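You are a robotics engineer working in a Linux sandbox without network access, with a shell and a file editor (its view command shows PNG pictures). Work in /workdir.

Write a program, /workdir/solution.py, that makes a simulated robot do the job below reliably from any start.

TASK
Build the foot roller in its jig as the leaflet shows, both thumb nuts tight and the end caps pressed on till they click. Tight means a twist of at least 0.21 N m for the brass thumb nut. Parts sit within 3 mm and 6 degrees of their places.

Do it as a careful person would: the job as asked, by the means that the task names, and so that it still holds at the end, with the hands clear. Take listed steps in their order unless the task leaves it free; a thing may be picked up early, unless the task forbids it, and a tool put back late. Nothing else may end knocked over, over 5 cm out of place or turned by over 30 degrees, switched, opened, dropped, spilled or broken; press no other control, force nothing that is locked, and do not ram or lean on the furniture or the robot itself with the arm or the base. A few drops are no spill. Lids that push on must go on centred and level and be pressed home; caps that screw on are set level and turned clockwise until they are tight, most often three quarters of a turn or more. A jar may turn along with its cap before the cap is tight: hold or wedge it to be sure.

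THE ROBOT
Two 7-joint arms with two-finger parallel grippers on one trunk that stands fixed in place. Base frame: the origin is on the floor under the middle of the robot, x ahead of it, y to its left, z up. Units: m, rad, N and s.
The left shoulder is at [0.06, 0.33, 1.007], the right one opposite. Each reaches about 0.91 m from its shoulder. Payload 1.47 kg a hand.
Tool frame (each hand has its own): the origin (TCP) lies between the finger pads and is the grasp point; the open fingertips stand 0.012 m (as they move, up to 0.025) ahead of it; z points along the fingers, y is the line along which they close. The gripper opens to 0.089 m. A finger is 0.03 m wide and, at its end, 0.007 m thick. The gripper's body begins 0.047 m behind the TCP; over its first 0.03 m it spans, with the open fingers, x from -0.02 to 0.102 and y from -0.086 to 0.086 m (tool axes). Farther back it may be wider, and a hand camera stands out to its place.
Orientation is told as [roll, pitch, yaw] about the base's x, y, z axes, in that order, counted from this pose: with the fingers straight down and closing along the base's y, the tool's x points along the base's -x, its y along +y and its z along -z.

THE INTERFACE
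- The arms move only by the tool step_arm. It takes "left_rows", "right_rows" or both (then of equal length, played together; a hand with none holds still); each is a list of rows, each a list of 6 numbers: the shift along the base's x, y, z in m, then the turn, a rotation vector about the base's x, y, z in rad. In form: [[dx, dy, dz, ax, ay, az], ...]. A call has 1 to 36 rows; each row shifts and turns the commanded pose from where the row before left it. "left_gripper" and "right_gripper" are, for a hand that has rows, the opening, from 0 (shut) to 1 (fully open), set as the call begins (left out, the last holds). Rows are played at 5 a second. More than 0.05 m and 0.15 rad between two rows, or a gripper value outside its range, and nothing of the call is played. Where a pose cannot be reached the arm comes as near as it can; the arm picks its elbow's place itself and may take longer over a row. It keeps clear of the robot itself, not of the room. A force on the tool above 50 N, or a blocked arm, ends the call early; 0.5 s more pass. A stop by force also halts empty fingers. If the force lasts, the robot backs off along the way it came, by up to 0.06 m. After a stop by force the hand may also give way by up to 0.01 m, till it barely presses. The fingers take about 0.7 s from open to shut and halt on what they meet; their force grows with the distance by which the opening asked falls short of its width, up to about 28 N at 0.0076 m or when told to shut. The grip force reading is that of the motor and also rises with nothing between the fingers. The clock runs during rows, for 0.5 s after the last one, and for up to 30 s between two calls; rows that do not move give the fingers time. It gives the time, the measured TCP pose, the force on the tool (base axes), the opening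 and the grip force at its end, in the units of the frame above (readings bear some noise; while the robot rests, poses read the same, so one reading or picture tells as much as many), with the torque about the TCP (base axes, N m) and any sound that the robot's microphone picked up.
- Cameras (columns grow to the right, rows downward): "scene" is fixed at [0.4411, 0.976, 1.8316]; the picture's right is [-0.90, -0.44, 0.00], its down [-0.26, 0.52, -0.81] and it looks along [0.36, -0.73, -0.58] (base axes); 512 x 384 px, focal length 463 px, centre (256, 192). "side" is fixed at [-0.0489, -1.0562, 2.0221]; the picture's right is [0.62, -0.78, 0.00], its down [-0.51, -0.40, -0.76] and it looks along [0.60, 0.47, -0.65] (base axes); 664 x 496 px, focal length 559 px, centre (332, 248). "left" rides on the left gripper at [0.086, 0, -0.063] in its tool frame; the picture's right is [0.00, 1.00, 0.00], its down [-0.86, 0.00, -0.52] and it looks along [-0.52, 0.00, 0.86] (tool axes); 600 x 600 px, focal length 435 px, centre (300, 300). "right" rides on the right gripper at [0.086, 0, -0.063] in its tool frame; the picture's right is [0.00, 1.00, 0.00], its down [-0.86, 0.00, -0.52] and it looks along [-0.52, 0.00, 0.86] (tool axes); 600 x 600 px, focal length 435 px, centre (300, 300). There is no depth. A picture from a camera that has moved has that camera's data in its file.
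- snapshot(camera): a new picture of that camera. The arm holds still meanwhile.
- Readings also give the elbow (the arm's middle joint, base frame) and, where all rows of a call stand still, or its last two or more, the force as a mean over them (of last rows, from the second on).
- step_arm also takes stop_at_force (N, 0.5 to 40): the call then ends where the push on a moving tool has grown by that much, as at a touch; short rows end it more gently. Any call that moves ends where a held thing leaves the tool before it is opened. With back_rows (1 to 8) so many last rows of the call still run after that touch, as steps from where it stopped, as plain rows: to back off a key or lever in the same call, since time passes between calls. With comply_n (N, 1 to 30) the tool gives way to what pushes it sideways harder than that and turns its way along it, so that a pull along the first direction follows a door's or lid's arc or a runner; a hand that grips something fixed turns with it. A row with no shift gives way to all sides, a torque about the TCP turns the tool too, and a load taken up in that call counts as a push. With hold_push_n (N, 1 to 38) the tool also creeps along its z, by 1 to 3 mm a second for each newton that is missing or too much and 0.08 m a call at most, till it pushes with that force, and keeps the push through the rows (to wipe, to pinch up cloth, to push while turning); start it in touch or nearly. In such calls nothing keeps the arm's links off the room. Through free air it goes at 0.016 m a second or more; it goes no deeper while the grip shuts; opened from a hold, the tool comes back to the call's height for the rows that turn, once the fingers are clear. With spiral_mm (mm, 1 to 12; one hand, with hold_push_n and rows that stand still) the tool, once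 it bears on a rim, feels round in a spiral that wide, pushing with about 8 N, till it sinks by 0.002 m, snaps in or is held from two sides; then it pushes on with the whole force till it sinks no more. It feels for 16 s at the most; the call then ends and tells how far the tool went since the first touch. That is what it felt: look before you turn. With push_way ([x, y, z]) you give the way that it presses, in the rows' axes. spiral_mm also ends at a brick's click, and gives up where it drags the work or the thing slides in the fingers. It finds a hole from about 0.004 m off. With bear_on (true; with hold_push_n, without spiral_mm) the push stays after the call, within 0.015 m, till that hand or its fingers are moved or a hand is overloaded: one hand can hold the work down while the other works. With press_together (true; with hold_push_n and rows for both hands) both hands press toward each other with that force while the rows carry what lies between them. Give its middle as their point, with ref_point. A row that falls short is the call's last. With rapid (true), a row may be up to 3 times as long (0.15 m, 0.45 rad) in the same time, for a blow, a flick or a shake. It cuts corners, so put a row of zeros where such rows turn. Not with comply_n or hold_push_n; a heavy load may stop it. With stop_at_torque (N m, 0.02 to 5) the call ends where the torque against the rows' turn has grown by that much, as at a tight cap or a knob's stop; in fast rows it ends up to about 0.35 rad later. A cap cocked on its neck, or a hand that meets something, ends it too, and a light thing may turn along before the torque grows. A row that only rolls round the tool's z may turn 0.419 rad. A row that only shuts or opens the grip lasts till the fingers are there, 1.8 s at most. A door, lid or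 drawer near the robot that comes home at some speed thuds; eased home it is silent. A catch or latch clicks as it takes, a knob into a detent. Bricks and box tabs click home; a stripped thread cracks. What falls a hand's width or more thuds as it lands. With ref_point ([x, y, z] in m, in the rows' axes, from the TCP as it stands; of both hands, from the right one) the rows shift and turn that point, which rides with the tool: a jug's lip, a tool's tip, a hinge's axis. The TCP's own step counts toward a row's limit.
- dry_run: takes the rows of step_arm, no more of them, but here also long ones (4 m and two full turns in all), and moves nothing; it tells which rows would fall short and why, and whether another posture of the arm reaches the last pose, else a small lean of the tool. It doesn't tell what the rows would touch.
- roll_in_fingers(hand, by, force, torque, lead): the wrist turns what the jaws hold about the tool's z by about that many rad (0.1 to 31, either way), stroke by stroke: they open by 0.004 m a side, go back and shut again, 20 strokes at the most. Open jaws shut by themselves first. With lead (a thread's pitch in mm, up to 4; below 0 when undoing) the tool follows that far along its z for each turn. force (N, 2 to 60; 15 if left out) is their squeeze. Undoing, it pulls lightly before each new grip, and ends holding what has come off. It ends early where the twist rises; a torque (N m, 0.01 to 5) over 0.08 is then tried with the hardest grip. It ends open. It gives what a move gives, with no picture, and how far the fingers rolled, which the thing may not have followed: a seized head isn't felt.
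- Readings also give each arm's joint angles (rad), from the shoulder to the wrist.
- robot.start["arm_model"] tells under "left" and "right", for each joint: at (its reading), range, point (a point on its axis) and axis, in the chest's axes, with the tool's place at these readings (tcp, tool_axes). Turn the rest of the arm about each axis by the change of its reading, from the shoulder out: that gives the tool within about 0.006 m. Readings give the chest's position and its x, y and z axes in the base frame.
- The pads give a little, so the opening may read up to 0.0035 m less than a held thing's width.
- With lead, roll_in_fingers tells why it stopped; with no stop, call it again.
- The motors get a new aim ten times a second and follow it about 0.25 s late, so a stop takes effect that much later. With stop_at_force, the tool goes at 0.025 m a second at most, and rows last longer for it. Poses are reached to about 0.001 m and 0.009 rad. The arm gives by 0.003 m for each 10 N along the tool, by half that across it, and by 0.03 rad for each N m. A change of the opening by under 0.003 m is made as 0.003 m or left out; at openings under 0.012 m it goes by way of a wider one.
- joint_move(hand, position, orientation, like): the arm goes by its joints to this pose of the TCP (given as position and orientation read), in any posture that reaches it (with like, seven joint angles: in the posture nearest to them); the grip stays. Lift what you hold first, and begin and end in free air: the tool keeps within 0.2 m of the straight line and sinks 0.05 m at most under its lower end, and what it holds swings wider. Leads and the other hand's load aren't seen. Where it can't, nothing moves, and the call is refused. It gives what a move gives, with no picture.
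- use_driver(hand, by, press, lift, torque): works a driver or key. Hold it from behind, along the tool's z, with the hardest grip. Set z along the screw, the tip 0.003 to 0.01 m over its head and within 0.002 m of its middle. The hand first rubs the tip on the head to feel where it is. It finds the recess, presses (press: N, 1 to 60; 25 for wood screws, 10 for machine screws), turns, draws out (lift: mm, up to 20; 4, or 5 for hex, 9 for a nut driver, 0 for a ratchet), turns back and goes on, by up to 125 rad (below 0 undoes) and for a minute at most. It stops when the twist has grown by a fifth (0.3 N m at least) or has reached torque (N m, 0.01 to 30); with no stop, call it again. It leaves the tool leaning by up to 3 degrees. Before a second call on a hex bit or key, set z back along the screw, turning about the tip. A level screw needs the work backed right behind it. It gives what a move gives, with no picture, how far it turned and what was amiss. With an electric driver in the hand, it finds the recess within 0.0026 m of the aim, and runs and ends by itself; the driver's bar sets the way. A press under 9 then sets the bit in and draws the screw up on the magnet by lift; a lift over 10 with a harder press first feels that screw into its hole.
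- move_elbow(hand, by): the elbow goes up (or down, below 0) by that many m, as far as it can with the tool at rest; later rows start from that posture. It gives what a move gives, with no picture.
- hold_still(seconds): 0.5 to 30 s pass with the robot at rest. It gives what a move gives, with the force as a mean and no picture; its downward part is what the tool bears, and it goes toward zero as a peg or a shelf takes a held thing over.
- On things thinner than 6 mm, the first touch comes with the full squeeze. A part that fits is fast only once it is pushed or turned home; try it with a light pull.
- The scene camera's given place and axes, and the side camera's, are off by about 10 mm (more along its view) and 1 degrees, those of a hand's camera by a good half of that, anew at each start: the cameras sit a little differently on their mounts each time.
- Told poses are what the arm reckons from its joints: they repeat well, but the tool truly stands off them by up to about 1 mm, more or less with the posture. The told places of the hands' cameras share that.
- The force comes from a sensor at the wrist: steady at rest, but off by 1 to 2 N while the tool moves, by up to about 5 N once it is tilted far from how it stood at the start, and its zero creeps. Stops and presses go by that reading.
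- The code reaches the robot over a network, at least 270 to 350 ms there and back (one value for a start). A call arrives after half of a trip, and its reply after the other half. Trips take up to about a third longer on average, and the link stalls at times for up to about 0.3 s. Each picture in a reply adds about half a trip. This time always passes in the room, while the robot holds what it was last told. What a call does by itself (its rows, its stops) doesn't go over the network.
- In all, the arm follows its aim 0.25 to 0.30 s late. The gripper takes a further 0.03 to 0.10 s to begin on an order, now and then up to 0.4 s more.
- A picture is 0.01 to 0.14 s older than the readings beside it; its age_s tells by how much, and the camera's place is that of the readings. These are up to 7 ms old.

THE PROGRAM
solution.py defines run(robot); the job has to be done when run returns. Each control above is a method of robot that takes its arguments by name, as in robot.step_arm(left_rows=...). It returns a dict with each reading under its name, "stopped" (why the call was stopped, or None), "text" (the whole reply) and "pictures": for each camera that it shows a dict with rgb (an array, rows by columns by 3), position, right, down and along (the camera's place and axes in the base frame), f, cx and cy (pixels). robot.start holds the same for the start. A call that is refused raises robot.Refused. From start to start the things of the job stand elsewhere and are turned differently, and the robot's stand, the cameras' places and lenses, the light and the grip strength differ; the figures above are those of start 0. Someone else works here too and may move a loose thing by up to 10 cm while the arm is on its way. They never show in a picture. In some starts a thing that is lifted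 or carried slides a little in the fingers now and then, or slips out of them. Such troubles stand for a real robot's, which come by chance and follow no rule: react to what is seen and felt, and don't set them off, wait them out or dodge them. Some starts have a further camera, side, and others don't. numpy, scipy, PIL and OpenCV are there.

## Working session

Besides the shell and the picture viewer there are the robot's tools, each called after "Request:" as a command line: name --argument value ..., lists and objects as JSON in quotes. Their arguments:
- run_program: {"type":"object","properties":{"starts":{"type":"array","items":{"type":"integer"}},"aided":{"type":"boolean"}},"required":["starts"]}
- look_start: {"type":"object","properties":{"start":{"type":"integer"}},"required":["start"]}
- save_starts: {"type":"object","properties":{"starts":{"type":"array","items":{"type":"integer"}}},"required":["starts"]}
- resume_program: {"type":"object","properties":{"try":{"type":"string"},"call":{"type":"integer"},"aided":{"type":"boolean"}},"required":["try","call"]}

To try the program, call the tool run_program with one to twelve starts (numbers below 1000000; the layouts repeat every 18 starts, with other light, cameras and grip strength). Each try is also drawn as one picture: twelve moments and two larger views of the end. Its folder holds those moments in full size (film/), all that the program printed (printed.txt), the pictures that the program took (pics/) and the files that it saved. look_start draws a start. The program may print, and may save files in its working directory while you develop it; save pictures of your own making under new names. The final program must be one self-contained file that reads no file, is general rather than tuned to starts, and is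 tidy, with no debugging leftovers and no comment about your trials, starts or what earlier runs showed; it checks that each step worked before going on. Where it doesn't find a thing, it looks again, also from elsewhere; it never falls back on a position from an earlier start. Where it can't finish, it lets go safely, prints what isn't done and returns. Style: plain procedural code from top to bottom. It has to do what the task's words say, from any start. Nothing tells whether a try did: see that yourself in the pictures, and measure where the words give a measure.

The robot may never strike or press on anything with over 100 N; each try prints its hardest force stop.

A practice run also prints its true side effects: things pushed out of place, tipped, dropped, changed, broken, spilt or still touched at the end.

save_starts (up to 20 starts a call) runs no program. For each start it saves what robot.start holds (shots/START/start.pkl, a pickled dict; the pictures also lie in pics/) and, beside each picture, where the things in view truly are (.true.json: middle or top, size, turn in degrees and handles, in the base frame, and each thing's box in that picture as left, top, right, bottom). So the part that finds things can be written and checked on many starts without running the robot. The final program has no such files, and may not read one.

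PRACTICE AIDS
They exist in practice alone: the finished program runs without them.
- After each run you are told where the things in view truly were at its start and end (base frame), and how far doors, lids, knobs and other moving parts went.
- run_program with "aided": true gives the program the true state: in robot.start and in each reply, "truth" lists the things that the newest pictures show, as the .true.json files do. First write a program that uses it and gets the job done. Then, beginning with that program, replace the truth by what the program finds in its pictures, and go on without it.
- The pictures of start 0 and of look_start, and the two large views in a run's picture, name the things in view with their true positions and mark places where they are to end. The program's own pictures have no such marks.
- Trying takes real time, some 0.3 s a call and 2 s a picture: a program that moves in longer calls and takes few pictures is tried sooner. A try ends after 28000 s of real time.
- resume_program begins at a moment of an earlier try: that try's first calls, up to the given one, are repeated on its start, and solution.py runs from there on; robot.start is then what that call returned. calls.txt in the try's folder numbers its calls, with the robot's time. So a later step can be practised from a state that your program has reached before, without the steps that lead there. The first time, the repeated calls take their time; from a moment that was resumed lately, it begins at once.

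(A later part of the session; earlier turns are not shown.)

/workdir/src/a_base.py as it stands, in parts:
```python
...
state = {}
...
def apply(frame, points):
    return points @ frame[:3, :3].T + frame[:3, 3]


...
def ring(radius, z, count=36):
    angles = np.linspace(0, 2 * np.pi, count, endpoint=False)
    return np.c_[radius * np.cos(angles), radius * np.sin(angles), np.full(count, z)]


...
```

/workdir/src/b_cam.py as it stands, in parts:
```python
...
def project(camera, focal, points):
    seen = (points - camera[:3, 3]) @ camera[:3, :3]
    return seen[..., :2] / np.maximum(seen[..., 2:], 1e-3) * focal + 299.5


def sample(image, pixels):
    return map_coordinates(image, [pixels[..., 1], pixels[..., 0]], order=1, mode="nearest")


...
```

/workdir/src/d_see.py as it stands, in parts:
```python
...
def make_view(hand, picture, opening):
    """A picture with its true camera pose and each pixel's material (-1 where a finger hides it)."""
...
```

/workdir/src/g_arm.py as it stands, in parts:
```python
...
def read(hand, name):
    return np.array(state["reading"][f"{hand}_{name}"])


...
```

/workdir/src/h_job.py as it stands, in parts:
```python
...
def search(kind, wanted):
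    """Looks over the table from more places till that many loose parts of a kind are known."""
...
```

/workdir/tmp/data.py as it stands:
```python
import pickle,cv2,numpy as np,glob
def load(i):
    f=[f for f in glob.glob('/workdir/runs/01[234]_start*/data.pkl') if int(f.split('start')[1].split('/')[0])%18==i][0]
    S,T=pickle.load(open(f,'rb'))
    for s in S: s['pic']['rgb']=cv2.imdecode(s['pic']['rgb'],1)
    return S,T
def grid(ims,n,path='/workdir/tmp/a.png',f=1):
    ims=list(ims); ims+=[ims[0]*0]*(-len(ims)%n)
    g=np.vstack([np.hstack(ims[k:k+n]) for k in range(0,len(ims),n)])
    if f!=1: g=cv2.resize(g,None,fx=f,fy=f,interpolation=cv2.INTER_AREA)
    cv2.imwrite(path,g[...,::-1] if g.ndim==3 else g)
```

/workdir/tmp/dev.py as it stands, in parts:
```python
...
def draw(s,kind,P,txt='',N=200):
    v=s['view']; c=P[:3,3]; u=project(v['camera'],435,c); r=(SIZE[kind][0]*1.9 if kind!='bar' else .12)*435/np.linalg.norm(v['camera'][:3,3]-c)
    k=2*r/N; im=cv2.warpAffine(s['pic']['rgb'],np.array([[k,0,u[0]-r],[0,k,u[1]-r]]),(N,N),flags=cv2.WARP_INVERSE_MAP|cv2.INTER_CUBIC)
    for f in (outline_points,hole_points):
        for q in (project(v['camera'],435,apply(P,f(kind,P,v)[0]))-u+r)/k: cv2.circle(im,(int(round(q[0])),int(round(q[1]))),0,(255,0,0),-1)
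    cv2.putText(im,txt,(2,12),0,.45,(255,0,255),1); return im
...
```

View /workdir/runs/015_start0/film.png

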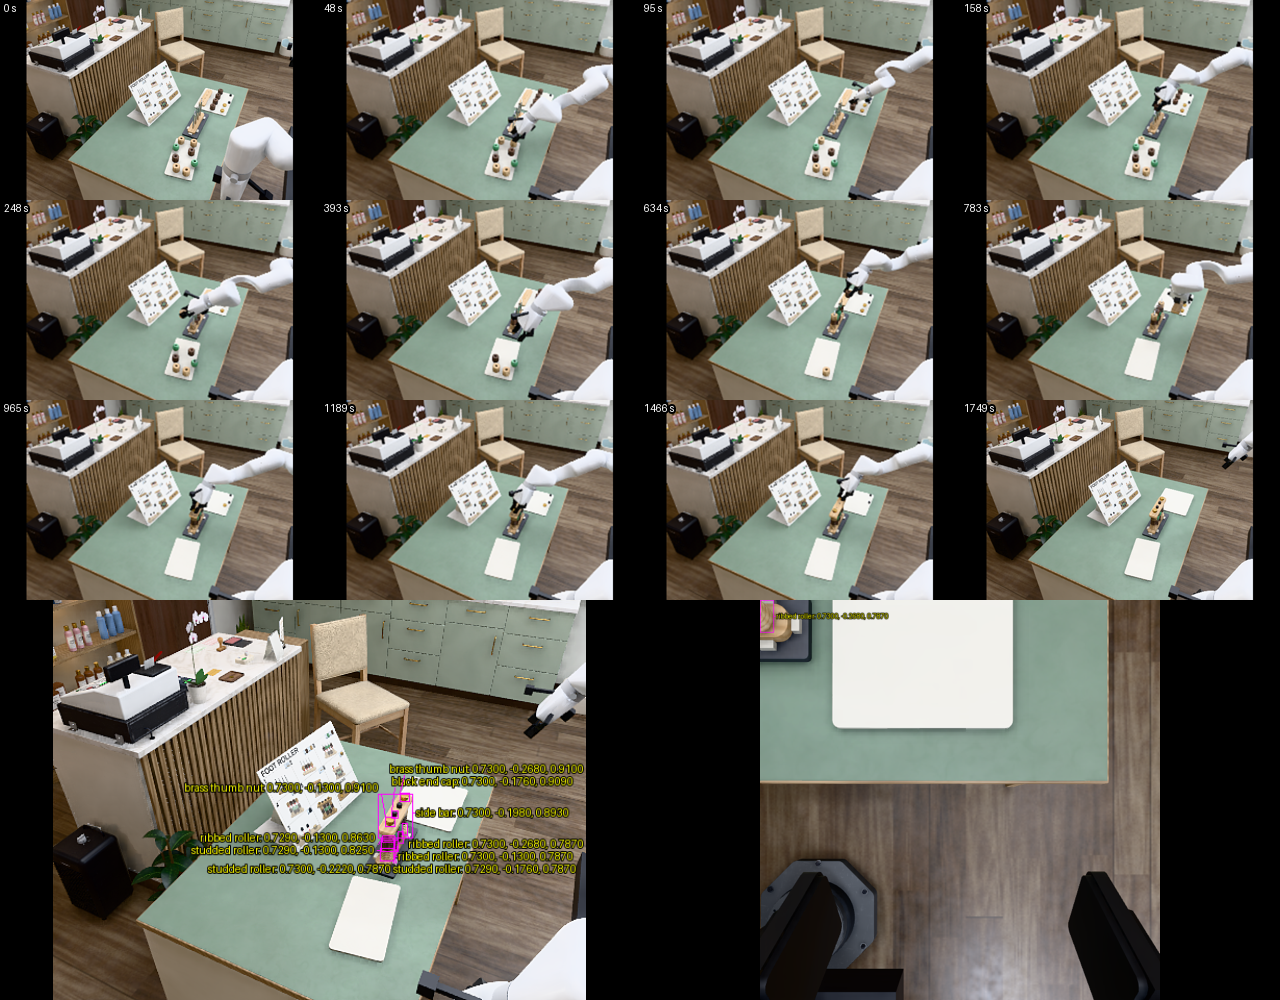

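```bash
cd /workdir && L=runs/015_start0/log.txt; sed -n '96,143p;470,540p' $L | grep -v "< fly\|joint" | cut -c1-200 | sed 's/ STOP stopped in row/ STOP/; s/(.... *hand): the force.*//'
```

```text
 102.6       . r step_ 1 g0.0000 0.6739 -0.3967 0.7877 F [1.4, 1.4, -1.2] Tz -0.18 w 0.0384 27.7 
 102.6       measure studded v16 d [-0.95  0.44  0.08] rot [-0. -0. -0.] score 0.76 P(0.6773 -0.3973 0.7685|z 0.00 -0.01 1.00|x 0.97 -0.26 -0.00)
 102.6     < pick_up = P(-0.0101 -0.0002 0.0165|z 0.64 -0.00 -0.76|x 0.76 0.00 0.64)
 102.6     > put_on right studded P(-0.0101 -0.0002 0.0165|z 0.64 -0.00 -0.76|x 0.76 0.00 0.64) 1 0.787
 102.6       > inspect right studded P(-0.0101 -0.0002 0.0165|z 0.64 -0.00 -0.76|x 0.76 0.00 0.64) P(0.7286 -0.1790 0.9144|z 0.32 0.56 -0.76|x 0.38 0.66 0.64)
 106.5           . r step_ 12  0.6749 -0.3971 0.9932 F [1.6, 1.5, -1.7] Tz -0.19 w 0.0384 27.9 
 111.6           . r step_ 3  0.6883 -0.2479 0.9719 F [0.6, 1.9, -0.8] Tz -0.03 w 0.0384 27.8 
 111.6         < measure_rods {v17} (0,1,2,3) = True P(0.7298 -0.1995 0.0001|z 0.00 0.00 1.00|x 0.00 1.00 0.00) 1.5705 cpu 0.0
 111.6         measure studded v17 d [ 1.13 -0.   -0.46] rot [0.    0.012 0.   ] score 0.85 P(0.6900 -0.2444 0.9540|z -0.01 -0.01 1.00|x 0.50 0.87 0.01)
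 111.6       < inspect = P(-0.0101 -0.0002 0.0165|z 0.64 -0.00 -0.76|x 0.76 0.00 0.64)
 111.6       > feel_down right studded P(0.7285 -0.1791 0.9142|z 0.32 0.56 -0.76|x 0.38 0.66 0.64) ((0,0,0))
 114.1         . r step_ 5  0.7289 -0.1790 0.9713 F [0.4, 1.9, -0.9] Tz -0.05 w 0.0384 27.9 
 115.4         . r step_ 2  0.7281 -0.1798 0.9548 F [0.6, 1.7, -1.0] Tz -0.03 w 0.0384 28.2 
 116.7         . r step_ 2  0.7289 -0.1784 0.9549 F [0.5, 1.8, -0.9] Tz -0.05 w 0.0384 27.8 
 118.0         . r step_ 2  0.7282 -0.1799 0.9549 F [0.9, 1.4, -0.9] Tz 0.0 w 0.0384 27.6 
 119.2         . r step_ 2  0.7287 -0.1786 0.9548 F [0.7, 1.6, -0.7] Tz -0.02 w 0.0384 27.9 
 124.0         . r step_ 23  0.7290 -0.1789 0.9214 F [0.9, 1.4, -0.7] Tz -0.02 w 0.0384 27.5 STOP 20 (right hand): the force on the tool changed by as much as was asked; the commanded p
 125.5         . r step_ 3  0.7284 -0.1787 0.9543 F [0.6, 1.9, -1.4] Tz -0.05 w 0.0384 27.7 
 125.5       < feel_down = False
 125.5       > inspect right studded P(-0.0101 -0.0002 0.0165|z 0.64 -0.00 -0.76|x 0.76 0.00 0.64) P(0.7285 -0.1791 0.9142|z 0.32 0.56 -0.76|x 0.38 0.66 0.64)
 127.0           . r step_ 3  0.7285 -0.1786 0.9935 F [0.9, 1.5, -0.5] Tz -0.01 w 0.0384 27.6 
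 129.9           . r step_ 3  0.6882 -0.2480 0.9705 F [0.6, 1.7, -0.7] Tz -0.04 w 0.0384 27.7 
 129.9         < measure_rods {v18} (0,1,2,3) = True P(0.7301 -0.1994 -0.0002|z 0.00 0.00 1.00|x -0.01 1.00 0.00) 1.5769 cpu 0.0
 129.9         measure studded v18 d [ 1.41 -0.05 -0.5 ] rot [0.    0.022 0.   ] score 0.82 P(0.6897 -0.2441 0.9523|z -0.01 -0.02 1.00|x 0.50 0.86 0.02)
 129.9       < inspect = P(-0.0101 -0.0002 0.0165|z 0.64 -0.00 -0.76|x 0.76 0.00 0.64)
 129.9       > feel_down right studded P(0.7287 -0.1791 0.9139|z 0.32 0.56 -0.76|x 0.38 0.66 0.64) ((0,0,0),(0.0012,0,0),(0.0006,0.001039,0),(-0.0006,0.001039,0))
 132.4         . r step_ 5  0.7284 -0.1786 0.9705 F [0.5, 1.6, -0.9] Tz -0.04 w 0.0384 27.7 
 133.7         . r step_ 2  0.7286 -0.1790 0.9547 F [0.4, 1.8, -0.3] Tz -0.05 w 0.0384 27.8 
 138.6         . r step_ 23  0.7291 -0.1786 0.9206 F [0.0, 1.1, -0.8] Tz 0.01 w 0.0384 28.2 STOP 20 (right hand): the force on the tool changed by as much as was asked; the commanded po
 140.1         . r step_ 3  0.7290 -0.1793 0.9549 F [0.8, 1.5, -0.5] Tz -0.02 w 0.0384 27.5 
 141.3         . r step_ 2  0.7299 -0.1788 0.9547 F [0.6, 1.4, -0.8] Tz -0.03 w 0.0384 28.0 
 146.2         . r step_ 23  0.7296 -0.1783 0.9217 F [-0.4, 1.4, -0.1] Tz -0.04 w 0.0384 27.9 STOP 20 (right hand): the force on the tool changed by as much as was asked; the commanded 
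 147.6         . r step_ 3  0.7302 -0.1787 0.9543 F [0.5, 1.9, -0.7] Tz -0.06 w 0.0384 27.9 
 148.9         . r step_ 2  0.7285 -0.1780 0.9539 F [0.8, 1.5, -0.9] Tz -0.02 w 0.0384 27.0 
 150.1         . r step_ 2  0.7297 -0.1783 0.9548 F [0.7, 1.6, -0.6] Tz -0.03 w 0.0384 28.0 
 151.4         . r step_ 2  0.7295 -0.1774 0.9548 F [0.5, 1.7, -0.7] Tz -0.04 w 0.0384 28.0 
 152.7         . r step_ 2  0.7289 -0.1786 0.9533 F [0.7, 1.7, -0.6] Tz -0.03 w 0.0384 27.7 
 157.7         . r step_ 23  0.7290 -0.1782 0.9212 F [0.3, 1.6, -0.5] Tz -0.05 w 0.0384 27.4 STOP 21 (right hand): the force on the tool changed by as much as was asked; the commanded p
 159.2         . r step_ 3  0.7294 -0.1786 0.9548 F [0.5, 1.6, -0.5] Tz -0.04 w 0.0384 27.1 
 160.4         . r step_ 2  0.7280 -0.1780 0.9543 F [0.5, 2.0, -0.5] Tz -0.05 w 0.0384 27.9 
 165.9         . r step_ 23  0.7277 -0.1785 0.9103 F [2.2, -0.4, 0.1] Tz -0.01 w 0.0384 27.7 
 165.9       < feel_down = True
 167.6       . r step_ 4  0.7275 -0.1782 0.9001 F [2.0, -0.3, -0.1] Tz -0.05 w 0.0384 27.4 
 168.9       . r step_ 1 g0.0480 0.7274 -0.1774 0.8997 F [0.5, 2.0, -0.4] Tz -0.05 w 0.0485 0.0  || heard: thud
 499.2       . l step_ 13  0.6948 0.2019 0.7856 F [0.0, 0.1, 0.0] Tz 0.0 w 0.0559 0.0 
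 501.2       . l step_ 1 g0.0000 0.6949 0.2017 0.7861 F [0.1, 0.1, -0.1] Tz 0.0 w 0.0388 27.5 
 501.2       measure ribbed v59 d [ 0.1   0.16 -0.17] rot [-0. -0. -0.] score 0.81 P(0.7035 0.2006 0.7681|z -0.01 0.00 1.00|x 0.99 -0.17 0.01)
 501.2     < pick_up = P(-0.0084 -0.0002 0.0183|z 0.75 -0.00 -0.66|x 0.66 0.00 0.75)
 501.2     > put_on left ribbed P(-0.0084 -0.0002 0.0183|z 0.75 -0.00 -0.66|x 0.66 0.00 0.75) 0 0.863
 501.2       > inspect left ribbed P(-0.0084 -0.0002 0.0183|z 0.75 -0.00 -0.66|x 0.66 0.00 0.75) P(0.7250 -0.1230 0.9139|z 0.38 -0.65 -0.66|x 0.33 -0.57 0.75)
 505.1           . l step_ 12  0.6951 0.2017 0.9917 F [0.1, 0.3, -0.4] Tz -0.01 w 0.0388 27.4 
 509.0           . l step_ 3  0.6840 -0.0538 0.9701 F [0.1, 0.6, -0.5] Tz -0.06 w 0.0388 27.5 
 509.0         < measure_rods {v60} (0,1,2,3) = True P(0.7285 -0.1989 -0.0008|z 0.00 0.00 1.00|x 0.00 1.00 0.00) 1.5705 cpu 0.0
 509.0         measure ribbed v60 d [2.71 0.08 0.38] rot [0.    0.161 0.   ] score 0.82 P(0.6889 -0.0615 0.9535|z -0.08 0.14 0.99|x 0.49 -0.86 0.16)
 509.0       < inspect = P(-0.0057 -0.0001 0.0187|z 0.64 -0.00 -0.77|x 0.77 0.00 0.64)
 509.0       > feel_down left ribbed P(0.7247 -0.1235 0.9123|z 0.32 -0.55 -0.77|x 0.39 -0.67 0.64) ((0,0,0))
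 511.6         . l step_ 5  0.7250 -0.1243 0.9706 F [0.2, 0.3, -0.2] Tz -0.02 w 0.0388 27.9 
 512.9         . l step_ 2  0.7247 -0.1226 0.9528 F [0.3, 0.6, 0.0] Tz -0.04 w 0.0384 27.4 
 514.2         . l step_ 2  0.7248 -0.1236 0.9525 F [0.2, 0.4, -0.6] Tz -0.03 w 0.0384 27.3 
 516.1         . l step_ 23  0.7253 -0.1243 0.9503 F [0.3, -0.6, 0.5] Tz -0.02 w 0.0384 27.2 STOP 5 
 517.4         . l step_ 2  0.7250 -0.1237 0.9521 F [0.1, 0.4, -0.5] Tz -0.03 w 0.0384 27.1 
 517.4       < feel_down = False
 517.4       > inspect left ribbed P(-0.0057 -0.0001 0.0187|z 0.64 -0.00 -0.77|x 0.77 0.00 0.64) P(0.7247 -0.1235 0.9123|z 0.32 -0.55 -0.77|x 0.39 -0.67 0.64)
 519.1           . l step_ 4  0.7246 -0.1239 0.9932 F [0.0, 0.5, -0.2] Tz -0.02 w 0.0384 27.8 
 522.3           . l step_ 3  0.6845 -0.0545 0.9716 F [0.0, 0.2, -0.6] Tz -0.02 w 0.0384 27.2 
 522.3         < measure_rods {v61} (0,1,2,3) = True P(0.7287 -0.1992 -0.0009|z 0.00 0.00 1.00|x 0.00 1.00 0.00) 1.5670 cpu 0.0
 522.3         measure ribbed v61 d [-0.34 -0.17 -0.12] rot [-0.   -0.02 -0.  ] score 0.77 P(0.6886 -0.0606 0.9534|z 0.01 -0.02 1.00|x 0.50 -0.87 -0.02)
 522.3       < inspect = P(-0.0057 -0.0001 0.0187|z 0.64 -0.00 -0.77|x 0.77 0.00 0.64)
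 522.3       > feel_down left ribbed P(0.7251 -0.1237 0.9122|z 0.32 -0.55 -0.77|x 0.39 -0.67 0.64) ((0,0,0),(0.0012,0,0),(0.0006,0.001039,0),(-0.0006,0.001039,0))
 524.9         . l step_ 5  0.7247 -0.1243 0.9714 F [-0.1, 0.2, -0.5] Tz -0.01 w 0.0384 27.4 
 526.1         . l step_ 2  0.7258 -0.1230 0.9527 F [-0.1, 0.7, -0.7] Tz -0.02 w 0.0384 27.6 
 527.4         . l step_ 2  0.7246 -0.1239 0.9527 F [-0.1, 0.6, -0.7] Tz -0.01 w 0.0384 26.9 
 528.6         . l step_ 2  0.7254 -0.1236 0.9527 F [-0.3, 0.7, -0.6] Tz -0.01 w 0.0384 27.7 
 529.9         . l step_ 2  0.7252 -0.1240 0.9525 F [0.0, 0.4, -0.3] Tz -0.02 w 0.0384 28.0 
 534.5         . l step_ 23  0.7258 -0.1251 0.9243 F [0.3, 0.1, 0.9] Tz -0.03 w 0.0384 26.7 STOP 18 
 535.9         . l step_ 3  0.7253 -0.1241 0.9524 F [-0.1, 0.5, -1.0] Tz -0.02 w 0.0384 27.4 
 537.2         . l step_ 2  0.7263 -0.1239 0.9522 F [-0.2, 0.5, -0.6] Tz -0.01 w 0.0384 27.2 
 538.4         . l step_ 2  0.7264 -0.1238 0.9533 F [-0.1, 0.5, -0.6] Tz -0.02 w 0.0384 26.9 
 539.7         . l step_ 2  0.7263 -0.1237 0.9526 F [0.0, 0.8, -0.9] Tz -0.03 w 0.0384 27.0 
 541.0         . l step_ 2  0.7266 -0.1235 0.9526 F [0.0, 0.9, -0.6] Tz -0.04 w 0.0384 27.3 
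 545.4         . l step_ 23  0.7268 -0.1247 0.9243 F [0.5, -1.1, 1.1] Tz -0.03 w 0.0384 27.2 STOP 18 
 546.9         . l step_ 3  0.7265 -0.1234 0.9525 F [0.0, 0.7, -0.8] Tz -0.03 w 0.0384 26.7 
 548.2         . l step_ 2  0.7265 -0.1236 0.9526 F [0.1, 0.6, -0.6] Tz -0.04 w 0.0384 27.4 
 549.5         . l step_ 2  0.7259 -0.1224 0.9523 F [0.2, 0.7, -0.5] Tz -0.05 w 0.0384 26.9 
 550.7         . l step_ 2  0.7248 -0.1230 0.9535 F [0.2, 0.7, -0.5] Tz -0.06 w 0.0384 27.0 
 552.0         . l step_ 2  0.7256 -0.1226 0.9519 F [0.2, 0.5, -0.6] Tz -0.04 w 0.0384 27.1 
 556.4         . l step_ 23  0.7259 -0.1248 0.9242 F [0.8, -1.9, 0.9] Tz -0.04 w 0.0384 27.2 STOP 18 
 558.0         . l step_ 3  0.7263 -0.1224 0.9517 F [0.2, 0.3, -0.6] Tz -0.03 w 0.0384 26.9 
 559.3         . l step_ 2  0.7249 -0.1231 0.9534 F [0.1, 0.4, -0.7] Tz -0.03 w 0.0384 27.1 
 560.6         . l step_ 2  0.7244 -0.1223 0.9522 F [0.1, 0.4, -0.5] Tz -0.03 w 0.0384 26.9 
 561.8         . l step_ 2  0.7242 -0.1235 0.9523 F [0.2, 0.7, -0.7] Tz -0.05 w 0.0384 27.1 
 563.1         . l step_ 2  0.7247 -0.1231 0.9534 F [-0.1, 0.5, -0.5] Tz -0.01 w 0.0384 27.2 
 565.4         . l step_ 24  0.7251 -0.1235 0.9496 F [0.4, -0.8, 0.4] Tz -0.02 w 0.0384 26.3 STOP 7 
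 566.6         . l step_ 2  0.7246 -0.1229 0.9511 F [0.3, -0.8, -0.1] Tz -0.01 w 0.0384 27.1 
 567.9         . l step_ 2  0.7237 -0.1232 0.9530 F [0.2, 0.5, -0.3] Tz -0.04 w 0.0384 27.5 
 569.2         . l step_ 2  0.7242 -0.1242 0.9530 F [0.1, 0.7, -0.4] Tz -0.04 w 0.0384 26.5 
 570.4         . l step_ 2  0.7244 -0.1240 0.9523 F [0.0, 0.6, -0.5] Tz -0.03 w 0.0384 26.9 
 571.7         . l step_ 2  0.7237 -0.1234 0.9528 F [0.4, 0.3, -0.5] Tz -0.06 w 0.0384 26.5 
 573.6         . l step_ 23  0.7246 -0.1243 0.9494 F [1.9, -0.8, 1.2] Tz -0.05 w 0.0384 27.4 STOP 5 
 575.0         . l step_ 2  0.7239 -0.1231 0.9522 F [0.2, 0.4, -0.3] Tz -0.04 w 0.0384 26.7 
 576.3         . l step_ 2  0.7247 -0.1249 0.9526 F [0.1, 0.7, -0.5] Tz -0.05 w 0.0384 27.0 
 581.1         . l step_ 23  0.7255 -0.1267 0.9224 F [1.4, -1.6, 0.4] Tz -0.04 w 0.0384 27.5 STOP 19 
 582.5         . l step_ 3  0.7250 -0.1253 0.9520 F [0.3, 0.6, -0.3] Tz -0.06 w 0.0384 27.2 
 583.8         . l step_ 2  0.7255 -0.1250 0.9528 F [0.1, 0.5, -0.5] Tz -0.05 w 0.0384 26.6 
 585.1         . l step_ 2  0.7259 -0.1246 0.9527 F [0.0, 0.4, -0.6] Tz -0.03 w 0.0384 27.2 
 586.3         . l step_ 2  0.7256 -0.1247 0.9523 F [0.3, 1.0, -0.6] Tz -0.08 w 0.0384 27.1 
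 587.7         . l step_ 2  0.7257 -0.1246 0.9523 F [0.3, 0.7, -0.4] Tz -0.07 w 0.0384 27.3 
 593.1         . l step_ 23  0.7264 -0.1263 0.9102 F [1.1, -1.5, 1.1] Tz -0.05 w 0.0384 26.8 
 593.1       < feel_down = True
 594.7       . l step_ 9  0.7262 -0.1262 0.9072 F [2.4, -1.7, 0.5] Tz -0.07 w 0.0384 26.9 STOP 4 
 596.0       . l step_ 1 g0.0480 0.7261 -0.1244 0.9079 F [0.1, 0.4, -0.4] Tz -0.04 w 0.0485 0.0 
```

```bash
cd /workdir && L=runs/015_start0/log.txt; sed -n '796,875p;960,1000p' $L | grep -v "< fly\|joint" | cut -c1-200 | sed 's/ STOP stopped in row/ STOP/; s/(.....* hand): the force.*//'
```

```text
 856.3         . r step_ 10  0.6038 -0.3969 0.8314 F [1.4, 0.9, -0.6] Tz -0.06 w 0.0444 0.0 
 856.3       measure nut v93 d [ 0.33 -0.73 -0.12] rot [0. 0. 0.] score 0.97 P(0.6077 -0.3985 0.7587|z 0.00 -0.00 1.00|x 1.00 -0.06 -0.00)
 858.2       . r step_ 2  0.6054 -0.3982 0.8289 F [1.2, 0.8, -0.6] Tz -0.05 w 0.0444 0.0 
 861.8       . r step_ 14  0.6051 -0.3983 0.7806 F [1.0, 1.1, -0.4] Tz -0.07 w 0.0444 0.0 
 863.3       . r step_ 1 g0.0000 0.6058 -0.3985 0.7809 F [1.0, 0.9, -0.5] Tz -0.06 w 0.0275 27.9 
 863.3       measure nut v94 d [0.4  0.02 0.05] rot [ 0. -0.  0.] score 0.96 P(0.6085 -0.3987 0.7588|z 0.00 0.00 1.00|x 0.99 -0.15 -0.00)
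 863.3     < pick_up = P(-0.0090 -0.0001 0.0204|z 0.52 0.00 -0.85|x 0.85 -0.00 0.52)
 863.3     > put_on right nut P(-0.0090 -0.0001 0.0204|z 0.52 0.00 -0.85|x 0.85 -0.00 0.52) 0 0.916
 863.3       > inspect right nut P(-0.0090 -0.0001 0.0204|z 0.52 0.00 -0.85|x 0.85 -0.00 0.52) P(0.7268 -0.1306 0.9383|z 0.50 0.14 -0.85|x 0.82 0.22 0.52)
 867.2           . r step_ 12  0.6051 -0.3982 0.9933 F [0.8, 1.2, -1.4] Tz -0.08 w 0.0275 28.4 
 871.7           . r step_ 3  0.6495 -0.1490 0.9709 F [0.8, 1.1, -1.0] Tz -0.04 w 0.0275 27.1 
 871.7         < measure_rods {v95} (0,1,2,3) = True P(0.7295 -0.1987 -0.0005|z 0.00 0.00 1.00|x -0.00 1.00 0.00) 1.5720 cpu 0.0
 871.7         measure nut v95 d [ 1.52  0.15 -1.83] rot [ 0.    -0.162  0.   ] score 0.79 P(0.6530 -0.1478 0.9509|z 0.16 0.04 0.99|x 0.95 0.26 -0.16)
 871.7       < inspect = P(-0.0075 0.0001 0.0185|z 0.65 0.00 -0.76|x 0.76 -0.00 0.65)
 871.7       > feel_down right nut P(0.7232 -0.1313 0.9345|z 0.63 0.17 -0.76|x 0.73 0.20 0.65) ((0,0,0))
 874.2         . r step_ 5  0.7235 -0.1313 0.9709 F [1.1, 1.6, -1.2] Tz -0.1 w 0.0275 28.0 
 875.7         . r step_ 3  0.7235 -0.1312 0.9442 F [1.1, 1.9, -1.2] Tz -0.13 w 0.0275 27.7 
 877.9         . r step_ 8  0.7239 -0.1314 0.9380 F [1.3, 1.4, 0.2] Tz -0.1 w 0.0272 28.3 STOP 7 
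 879.3         . r step_ 2  0.7231 -0.1317 0.9442 F [1.3, 1.6, -1.6] Tz -0.1 w 0.0272 28.2 
 879.3       < feel_down = False
 879.3       > inspect right nut P(-0.0075 0.0001 0.0185|z 0.65 0.00 -0.76|x 0.76 -0.00 0.65) P(0.7232 -0.1313 0.9345|z 0.63 0.17 -0.76|x 0.73 0.20 0.65)
 881.0           . r step_ 4  0.7231 -0.1316 0.9928 F [0.9, 1.7, -1.5] Tz -0.12 w 0.0272 27.6 
 884.4           . r step_ 3  0.6461 -0.1525 0.9708 F [1.0, 1.5, -1.0] Tz -0.09 w 0.0272 28.3 
 884.4         < measure_rods {v96} (0,1,2,3) = True P(0.7293 -0.1984 -0.0006|z 0.00 0.00 1.00|x -0.01 1.00 0.00) 1.5759 cpu 0.0
 884.4         measure nut v96 d [-2.88 -0.08  2.05] rot [-0.    -0.122 -0.   ] score 0.88 P(0.6514 -0.1512 0.9488|z 0.12 0.03 0.99|x 0.96 0.26 -0.12)
 884.4       < inspect = P(-0.0104 -0.0000 0.0206|z 0.74 0.00 -0.67|x 0.67 -0.00 0.74)
 884.4       > feel_down right nut P(0.7209 -0.1315 0.9370|z 0.72 0.19 -0.67|x 0.65 0.17 0.74) ((0,0,0),(0.0012,0,0),(0.0006,0.001039,0),(-0.0006,0.001039,0))
 886.9         . r step_ 5  0.7207 -0.1311 0.9709 F [0.9, 1.8, -1.6] Tz -0.14 w 0.0272 27.3 
 888.2         . r step_ 2  0.7209 -0.1317 0.9469 F [1.6, 1.5, -0.7] Tz -0.09 w 0.0272 27.6 
 890.3         . r step_ 8  0.7205 -0.1319 0.9418 F [1.3, 1.9, -1.4] Tz -0.14 w 0.0269 28.1 STOP 6 
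 891.6         . r step_ 2  0.7209 -0.1318 0.9477 F [1.0, 2.0, -1.3] Tz -0.16 w 0.0269 27.5 
 892.8         . r step_ 2  0.7222 -0.1314 0.9462 F [1.5, 2.0, -1.4] Tz -0.14 w 0.0269 28.4 
 894.1         . r step_ 2  0.7221 -0.1312 0.9474 F [1.0, 1.9, -1.5] Tz -0.15 w 0.0269 27.7 
 895.3         . r step_ 2  0.7222 -0.1314 0.9473 F [0.9, 2.1, -1.4] Tz -0.17 w 0.0269 27.1 
 896.6         . r step_ 2  0.7221 -0.1313 0.9472 F [1.0, 2.1, -1.3] Tz -0.17 w 0.0269 28.3 
 898.4         . r step_ 8  0.7224 -0.1316 0.9438 F [1.1, 2.1, -0.4] Tz -0.14 w 0.0269 27.8 STOP 5 
 899.7         . r step_ 2  0.7217 -0.1314 0.9464 F [1.3, 2.1, -1.2] Tz -0.16 w 0.0269 27.7 
 900.9         . r step_ 2  0.7215 -0.1309 0.9476 F [1.2, 1.7, -1.0] Tz -0.13 w 0.0269 28.0 
 902.2         . r step_ 2  0.7221 -0.1295 0.9469 F [1.4, 2.1, -1.3] Tz -0.16 w 0.0269 27.7 
 903.5         . r step_ 2  0.7218 -0.1311 0.9466 F [1.1, 2.0, -1.0] Tz -0.15 w 0.0269 28.3 
 904.7         . r step_ 2  0.7216 -0.1300 0.9476 F [1.3, 2.1, -1.0] Tz -0.16 w 0.0269 27.7 
 906.7         . r step_ 8  0.7210 -0.1299 0.9437 F [0.9, 2.2, -0.3] Tz -0.14 w 0.0269 27.8 STOP 6 
 908.0         . r step_ 2  0.7214 -0.1305 0.9465 F [1.1, 2.2, -1.4] Tz -0.17 w 0.0269 28.3 
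 909.2         . r step_ 2  0.7201 -0.1303 0.9468 F [1.5, 2.1, -1.2] Tz -0.16 w 0.0269 28.2 
 911.3         . r step_ 8  0.7212 -0.1311 0.9443 F [1.8, 0.9, -0.9] Tz -0.07 w 0.0269 27.6 STOP 6 
 912.6         . r step_ 2  0.7202 -0.1307 0.9442 F [1.4, 1.8, -1.2] Tz -0.14 w 0.0269 28.2 
 913.9         . r step_ 2  0.7198 -0.1316 0.9478 F [1.4, 2.0, -1.5] Tz -0.15 w 0.0269 27.9 
 915.2         . r step_ 2  0.7195 -0.1314 0.9465 F [1.3, 2.0, -1.4] Tz -0.15 w 0.0269 28.1 
 916.4         . r step_ 2  0.7198 -0.1319 0.9471 F [1.2, 2.1, -0.9] Tz -0.17 w 0.0269 27.9 
 917.7         . r step_ 2  0.7197 -0.1305 0.9475 F [1.5, 2.1, -0.8] Tz -0.16 w 0.0269 28.1 
 920.1         . r step_ 8  0.7202 -0.1319 0.9374 F [3.3, 1.3, 2.7] Tz -0.15 w 0.0269 28.4 
 920.1       < feel_down = True
 921.8       . r step_ 1 g0.0360 0.7203 -0.1318 0.9372 F [1.3, 1.9, -0.4] Tz -0.14 w 0.036 0.0 
 921.8     < put_on = True
 921.8   < bring = right
 921.8   > is_in_place right nut 0 0.916
 923.5       . r step_ 4  0.7188 -0.1315 0.9892 F [1.6, 2.1, -0.3] Tz -0.16 w 0.036 0.0 
 925.2   < is_in_place = True
 925.2 < fit_part = right
 925.2 > tighten right 0
 926.9   . r step_ 1 g0.0360 0.5592 -0.1291 0.9947 F [1.5, 1.6, -0.4] Tz -0.16 w 0.036 0.0 
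 932.1     . r step_ 3  0.7294 -0.1297 0.9615 F [0.4, 1.0, 0.3] Tz 0.02 w 0.036 0.1 
 935.4   . r step_ 12  0.7281 -0.1295 0.9313 F [0.5, 1.2, 0.2] Tz 0.02 w 0.036 0.1 
 936.6   . r step_ 1 g0.0000 0.7286 -0.1302 0.9318 F [2.2, 0.5, 0.7] Tz 0.01 w 0.0275 28.0 
 940.1   . r step_ 13  0.7281 -0.1295 0.9314 F [3.0, -1.2, 0.4] Tz -0.05 w 0.0275 27.9 
 941.4   . r step_ 1 g0.0360 0.7278 -0.1284 0.9315 F [1.2, 0.7, 0.1] Tz -0.07 w 0.0355 0.1 
 944.9   . r step_ 13  0.7288 -0.1299 0.9310 F [0.3, 1.3, 0.8] Tz 0.02 w 0.0355 0.0 
 946.1   . r step_ 1 g0.0000 0.7289 -0.1298 0.9314 F [0.7, 1.5, 1.2] Tz 0.04 w 0.0272 27.6 
 949.6   . r step_ 13  0.7289 -0.1293 0.9312 F [2.4, 0.1, -0.1] Tz -0.07 w 0.0269 28.4 
 950.9   . r step_ 1 g0.0360 0.7285 -0.1283 0.9314 F [1.4, 1.1, 0.0] Tz -0.1 w 0.036 0.1 
 954.4   . r step_ 13  0.7283 -0.1303 0.9310 F [0.4, 1.0, 0.2] Tz 0.02 w 0.036 0.0 
1159.4   . r step_ 1 g0.0000 0.7288 -0.1303 0.9317 F [0.8, 1.2, 0.1] Tz -0.01 w 0.0269 27.8 
1162.9   . r step_ 13  0.7283 -0.1291 0.9313 F [0.7, 0.6, 0.0] Tz 0.05 w 0.0269 27.7 
1164.2   . r step_ 1 g0.0360 0.7285 -0.1284 0.9315 F [1.0, 0.8, -0.3] Tz -0.07 w 0.036 0.0 
1167.7   . r step_ 13  0.7284 -0.1304 0.9316 F [-0.1, 1.6, 0.1] Tz -0.04 w 0.036 0.0 
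1168.9   . r step_ 1 g0.0000 0.7289 -0.1307 0.9316 F [1.0, 1.3, 0.3] Tz -0.06 w 0.0281 28.2 
1170.1   . r step_ 13  0.7289 -0.1296 0.9315 F [1.4, 2.5, 0.1] Tz -0.08 w 0.0275 27.8 STOP 2 (right hand): the torque grew by the amount asked; the commanded pose is now the measured on
1171.3   . r step_ 1 g0.0360 0.7282 -0.1304 0.9316 F [0.0, 1.6, 0.4] Tz -0.05 w 0.0355 0.0 
1172.6   . r step_ 2  0.7294 -0.1300 0.9315 F [0.3, 1.7, 0.1] Tz -0.03 w 0.0355 0.1 
1172.6   > final_twist right [ 0.7289 -0.1294  0.9024]
1173.7     . r step_ 1  0.7293 -0.1299 0.9316 F [0.1, 1.6, -0.1] Tz -0.03 w 0.0355 0.0 
1174.8     . r step_ 1  0.7293 -0.1299 0.9315 F [0.3, 1.8, 0.0] Tz -0.02 w 0.0355 0.2 
1175.8     . r step_ 1  0.7293 -0.1299 0.9315 F [0.2, 1.6, 0.0] Tz -0.03 w 0.0355 0.1 
1176.9     . r step_ 1  0.7293 -0.1299 0.9316 F [0.2, 1.6, 0.3] Tz -0.03 w 0.0355 0.0 
1178.0     . r step_ 1  0.7293 -0.1300 0.9316 F [0.1, 1.7, 0.2] Tz -0.04 w 0.0355 0.1 
1179.0     . r step_ 1  0.7293 -0.1299 0.9315 F [0.0, 1.7, 0.2] Tz -0.05 w 0.0355 0.1 
1180.1     . r step_ 1  0.7293 -0.1299 0.9315 F [0.1, 1.6, 0.2] Tz -0.03 w 0.0355 0.1 
1181.2     . r step_ 1  0.7293 -0.1299 0.9316 F [0.3, 1.6, -0.1] Tz -0.02 w 0.0355 0.1 
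1182.4     . r step_ 1 g0.0000 0.7293 -0.1300 0.9316 F [-0.2, 1.4, 0.4] Tz -0.06 w 0.0275 28.2 
1183.5     . r step_ 1  0.7293 -0.1300 0.9316 F [0.7, 1.4, 0.4] Tz 0.07 w 0.0275 28.2 
1184.6     . r step_ 1  0.7293 -0.1298 0.9316 F [1.0, 1.7, 0.2] Tz 0.05 w 0.0275 27.9 
1185.6     . r step_ 1  0.7294 -0.1295 0.9315 F [1.6, 1.8, 0.3] Tz 0.07 w 0.0275 27.6 
1186.7     . r step_ 1  0.7293 -0.1293 0.9314 F [1.5, 2.5, 0.4] Tz 0.0 w 0.0272 27.6 
1187.8     . r step_ 1  0.7296 -0.1290 0.9314 F [1.0, 3.5, 0.5] Tz -0.01 w 0.0272 28.0 
1188.8     . r step_ 1  0.7293 -0.1291 0.9315 F [1.4, 4.5, 0.1] Tz -0.07 w 0.0272 28.3 
1189.9     . r step_ 1  0.7292 -0.1295 0.9314 F [1.3, 5.1, 0.1] Tz -0.09 w 0.0269 28.0 
1191.0     . r step_ 1  0.7291 -0.1298 0.9314 F [0.0, 3.5, 0.0] Tz -0.06 w 0.0269 27.7 
1192.0     . r step_ 1  0.7291 -0.1298 0.9314 F [0.1, 2.0, 0.0] Tz 0.07 w 0.0269 28.3 
1193.1     . r step_ 1  0.7290 -0.1298 0.9314 F [1.1, 1.8, 0.3] Tz 0.1 w 0.0269 27.8 
1194.2     . r step_ 1  0.7290 -0.1298 0.9314 F [1.1, 1.4, 0.1] Tz 0.13 w 0.0269 28.2 
1195.3     . r step_ 1  0.7290 -0.1298 0.9314 F [0.5, 0.9, 0.2] Tz 0.17 w 0.0269 27.8 
1196.4     . r step_ 1  0.7289 -0.1298 0.9314 F [1.0, 1.4, 0.1] Tz 0.13 w 0.0269 27.5 
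1197.5     . r step_ 1  0.7289 -0.1298 0.9314 F [0.6, 1.3, 0.2] Tz 0.17 w 0.0269 28.3 
1198.6     . r step_ 1  0.7289 -0.1298 0.9314 F [1.0, 1.2, 0.0] Tz 0.16 w 0.0264 28.2 
1199.6     . r step_ 1  0.7290 -0.1297 0.9314 F [1.0, 0.8, -0.1] Tz 0.2 w 0.0264 28.2 
1200.7     . r step_ 1  0.7290 -0.1297 0.9314 F [1.3, 1.1, 0.2] Tz 0.28 w 0.0264 27.9 
1201.8     . r step_ 1  0.7291 -0.1296 0.9314 F [1.2, 1.0, 0.0] Tz 0.25 w 0.0264 28.6 
1202.8     . r step_ 1  0.7291 -0.1296 0.9314 F [1.0, 0.7, 0.0] Tz 0.21 w 0.0264 27.8 
1203.9     . r step_ 1  0.7292 -0.1295 0.9314 F [1.6, 0.7, 0.0] Tz 0.33 w 0.0269 27.7 
1205.2     . r step_ 1 g0.0360 0.7291 -0.1293 0.9313 F [0.4, 1.9, 0.0] Tz -0.09 w 0.036 0.1 
1205.2   < final_twist = 0.2943
1205.2 < tighten = None
```

```bash
cd /workdir/tmp && grep -h -o "STOP.*" ../runs/015_start*/log.txt | sed 's/row [0-9]*//' | sort | uniq -c | cut -c1-330; sed -n '1,400p' ../runs/015_start0/calls.txt | sed -n '20,24p'; cat > rec.py <<'E'
from dev import *
def load_rec(run):
    R,st=pickle.load(open(f'/workdir/runs/{run}/rec.pkl','rb')); state.update(st)
    P={r[1]:r for r in R if r[0]=='pic'}
    return R,P,run
def shot(D,n):
    r=D[1][n]; p=dict(r[3])
    p['rgb']=cv2.imdecode(p['rgb'],1) if p.get('rgb') is not None else cv2.imread(f'/workdir/runs/{D[2]}/p{n:03d}.png')
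    return dict(pic=p,view=make_view(r[2],p,r[4]),hand=r[2],tool=r[5],jig=r[6],built=r[7],loose=r[8],width=r[4])
E
cat > t3.py <<'E'
from rec import *
D=load_rec('015_start4'); ims=[]
M=[r for r in D[0] if r[0]=='measure' and len(r[3])==1]
for r in M[:20]:
    s=shot(D,r[3][0])
    if s['width']<.045: ims.append(draw(s,r[1],r[7][0],'v%d %.2f'%(r[3][0],r[7][1]),N=300))
grid(ims[:12],4)
E
python t3.py
python - <<'E'
import re,numpy as np
A=[];B=[];C=[]
for f in ('015_start0','015_start4'):
    L=open(f'/workdir/runs/{f}/log.txt').read().split('\n')
    for a,b,c in zip(L,L[1:],L[2:]):
        if 'joint' in a and 'step_' in b and '< fly' in c and 'True' in c:
            pa,pb=[np.array(re.search(r'(-?\d\.\d{4}) (-?\d\.\d{4}) (-?\d\.\d{4})',x).groups(),float) for x in (a,b)]
            pc=np.array(re.search(r'P\((\S+) (\S+) (\S+)\|',c).groups(),float)
            if np.abs(pa-pc)[:2].max()<.002: A+=list((pa-pc)[:2]); B+=list((pb-pc)[:2])
A,B=np.array(A)*1e3,np.array(B)*1e3
print(len(A),A.std(),B.std(),np.polyfit(A,B,1),(A+B).std())
E
```

```text
      1 STOP stopped (left hand): the held thing left the tool; the commanded pose is now the measured one || heard: thud || stopped (left hand): the held thing left the tool; the commanded pose is now the measured one
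      4 STOP stopped in  (left hand): the force on the tool changed by as much as was asked; the commanded pose now l
      5 STOP stopped in  (left hand): the force on the tool changed by as much as was asked; the commanded pose now li
      5 STOP stopped in  (right hand): the force on the tool changed by as much as was asked; the commanded pose now 
      6 STOP stopped in  (right hand): the force on the tool changed by as much as was asked; the commanded pose now l
      2 STOP stopped in  (right hand): the torque grew by the amount asked; the commanded pose is now the measured one
20 37.4 s snapshot
21 39.7 s joint_move
22 40.1 s snapshot
23 42.3 s step_arm
24 43.8 s joint_move
104 0.46820407065204755 0.5799464051446819 [-0.91314323 -0.01905712] 0.3939586302733713
```

View /workdir/tmp/a.png

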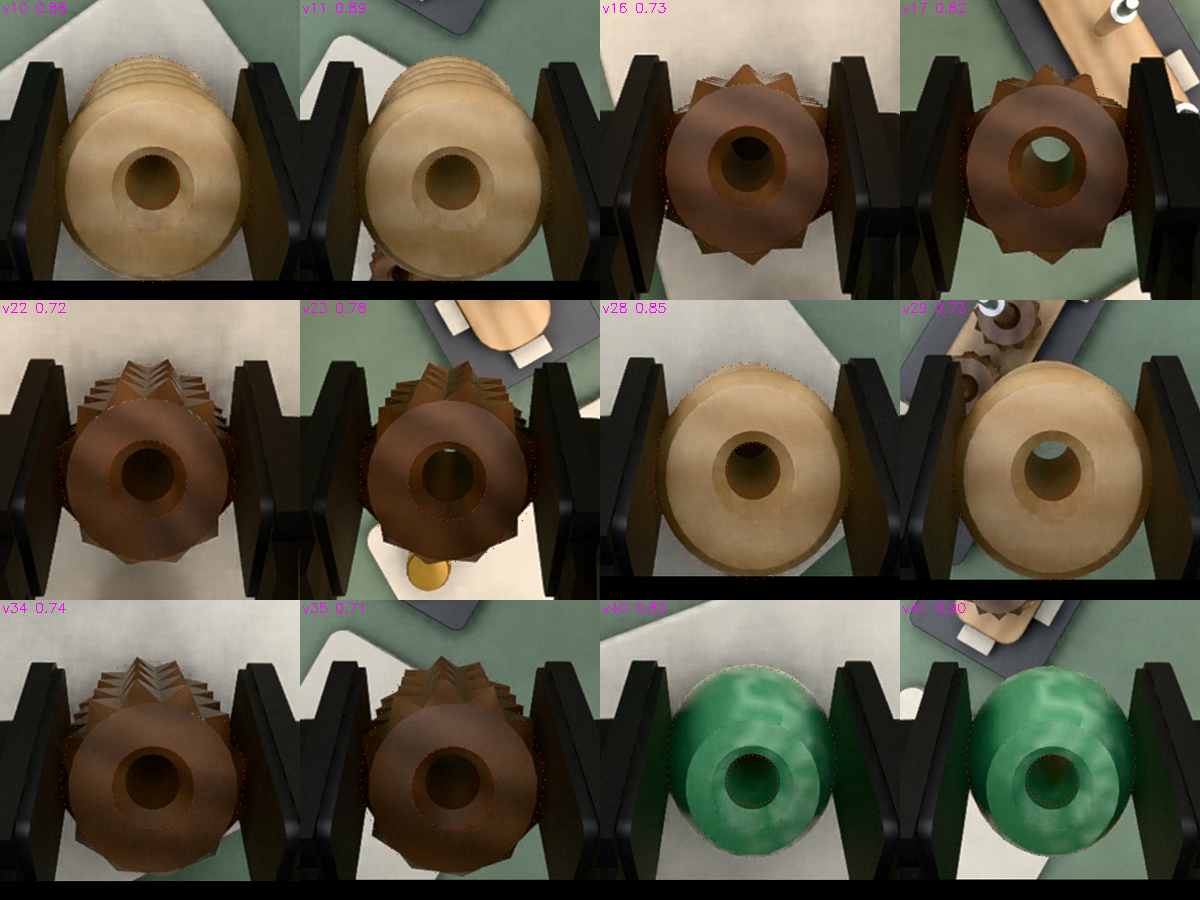

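```bash
cd /workdir && cat runs/*/printed.txt 2>/dev/null | grep -o -i "[^]]*\(out of reach\|commanded pose\|fell short\|falls short\)[^[]*" | sed 's/[0-9.]\+/N/g; s/^ w N N //' | sort | uniq -c | sort -rn | cut -c1-420 | head -12; cat > tmp/t3.py <<'E'
from rec import *
D=load_rec('015_start4')
M=[r for r in D[0] if r[0]=='measure' and len(r[3])==1]
# radial light profile about the fitted hole, in hand
for r in M:
    s=shot(D,r[3][0])
    if s['width']>.045 or r[5][2,2]!=1: continue
    v=s['view']; F=r[7][0]; out=[]
    for z,rs in ((.016,np.arange(.004,.0062,.0001)),(.019,np.arange(.0066,.0092,.0001))):
        prof=np.array([sample(v['light'],project(v['camera'],435,apply(F,ring(q,z,24)))) for q in rs])
        g=np.abs(np.diff(prof,axis=0)); k=g.argmax(0); rad=rs[k]+.00005; w=g.max(0); a=np.arange(24)*np.pi/12
        X=np.c_[np.ones(24),np.cos(a),np.sin(a)]; c=np.linalg.lstsq(X*w[:,None],rad*w,rcond=None)[0]
        out.append(f"r,dx,dy {(c*1e3).round(2)} w {np.percentile(w,[10,50,90]).round(3)}")
    print(r[1],r[3],*out)
E
cd tmp; python t3.py
```

```text
      6 stopped in row N (right hand): the force on the tool changed by as much as was asked; the commanded pose now lies on the row's line, as far along as the tool got stopped in row N (right hand): the force on the tool changed by as much as was asked; the commanded pose now lies on the row's line, as far along as the tool got
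      4  left hand out of reach, approached as far as the arm can: row N (row N: joint N, N at its end (N is at the shoulder); short by N m and N rad)
      3 stopped in row N (right hand): the force on the tool changed by as much as was asked; the commanded pose now lies on the row's line, as far along as the tool got
      2 stopped in row N (right hand): the torque grew by the amount asked; the commanded pose is now the measured one
      1 stopped in row N (right hand): the torque grew by the amount asked; the commanded pose is now the measured one stopped in row N (right hand): the torque grew by the amount asked; the commanded pose is now the measured one
      1 stopped in row N (right hand): the force on the tool changed by as much as was asked; the commanded pose now lies on the row's line, as far along as the tool got dict_keys(
      1 stopped in row N (right hand): the arm was blocked; the commanded pose is now the measured one stops so far: N stopped in row N (right hand): the arm was blocked; the commanded pose is now the measured one
      1 stopped in row N (right hand): the arm was blocked; the commanded pose is now the measured one left_mean force: 
      1 left hand out of reach, approached as far as the arm can: row N (row N: joint N at its end (N is at the shoulder); short by N m and N rad)
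      1  right hand out of reach, approached as far as the arm can: row N (row N: the arm is stretched; short by N m and N rad)
      1  left hand out of reach, approached as far as the arm can: row N (row N: the arm would meet the robot's body; short by N m and N rad)
      1  left hand out of reach, approached as far as the arm can: row N (row N: joint N at its end (N is at the shoulder); short by N m and N rad)
ribbed [10] r,dx,dy [ 5.44 -0.35 -0.02] w [0.095 0.12  0.204] r,dx,dy [ 7.99 -0.12 -0.01] w [0.011 0.035 0.101]
studded [16] r,dx,dy [ 5.5  -0.1   0.03] w [0.033 0.072 0.134] r,dx,dy [ 8.03 -0.03  0.01] w [0.014 0.067 0.121]
studded [22] r,dx,dy [ 5.46 -0.02  0.01] w [0.058 0.081 0.115] r,dx,dy [ 8.01 -0.2  -0.01] w [0.01  0.035 0.087]
ribbed [28] r,dx,dy [ 5.4  -0.31 -0.04] w [0.121 0.136 0.235] r,dx,dy [ 7.9  -0.09 -0.04] w [0.009 0.037 0.116]
studded [34] r,dx,dy [ 5.42 -0.24 -0.02] w [0.064 0.098 0.125] r,dx,dy [ 7.89 -0.03 -0.  ] w [0.016 0.056 0.109]
jade [40] r,dx,dy [ 5.44 -0.17  0.05] w [0.097 0.141 0.215] r,dx,dy [ 7.87  0.01 -0.32] w [0.018 0.029 0.104]
jade [46] r,dx,dy [ 5.41 -0.17 -0.01] w [0.099 0.14  0.2  ] r,dx,dy [ 7.91 -0.6  -0.23] w [0.013 0.031 0.109]
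```

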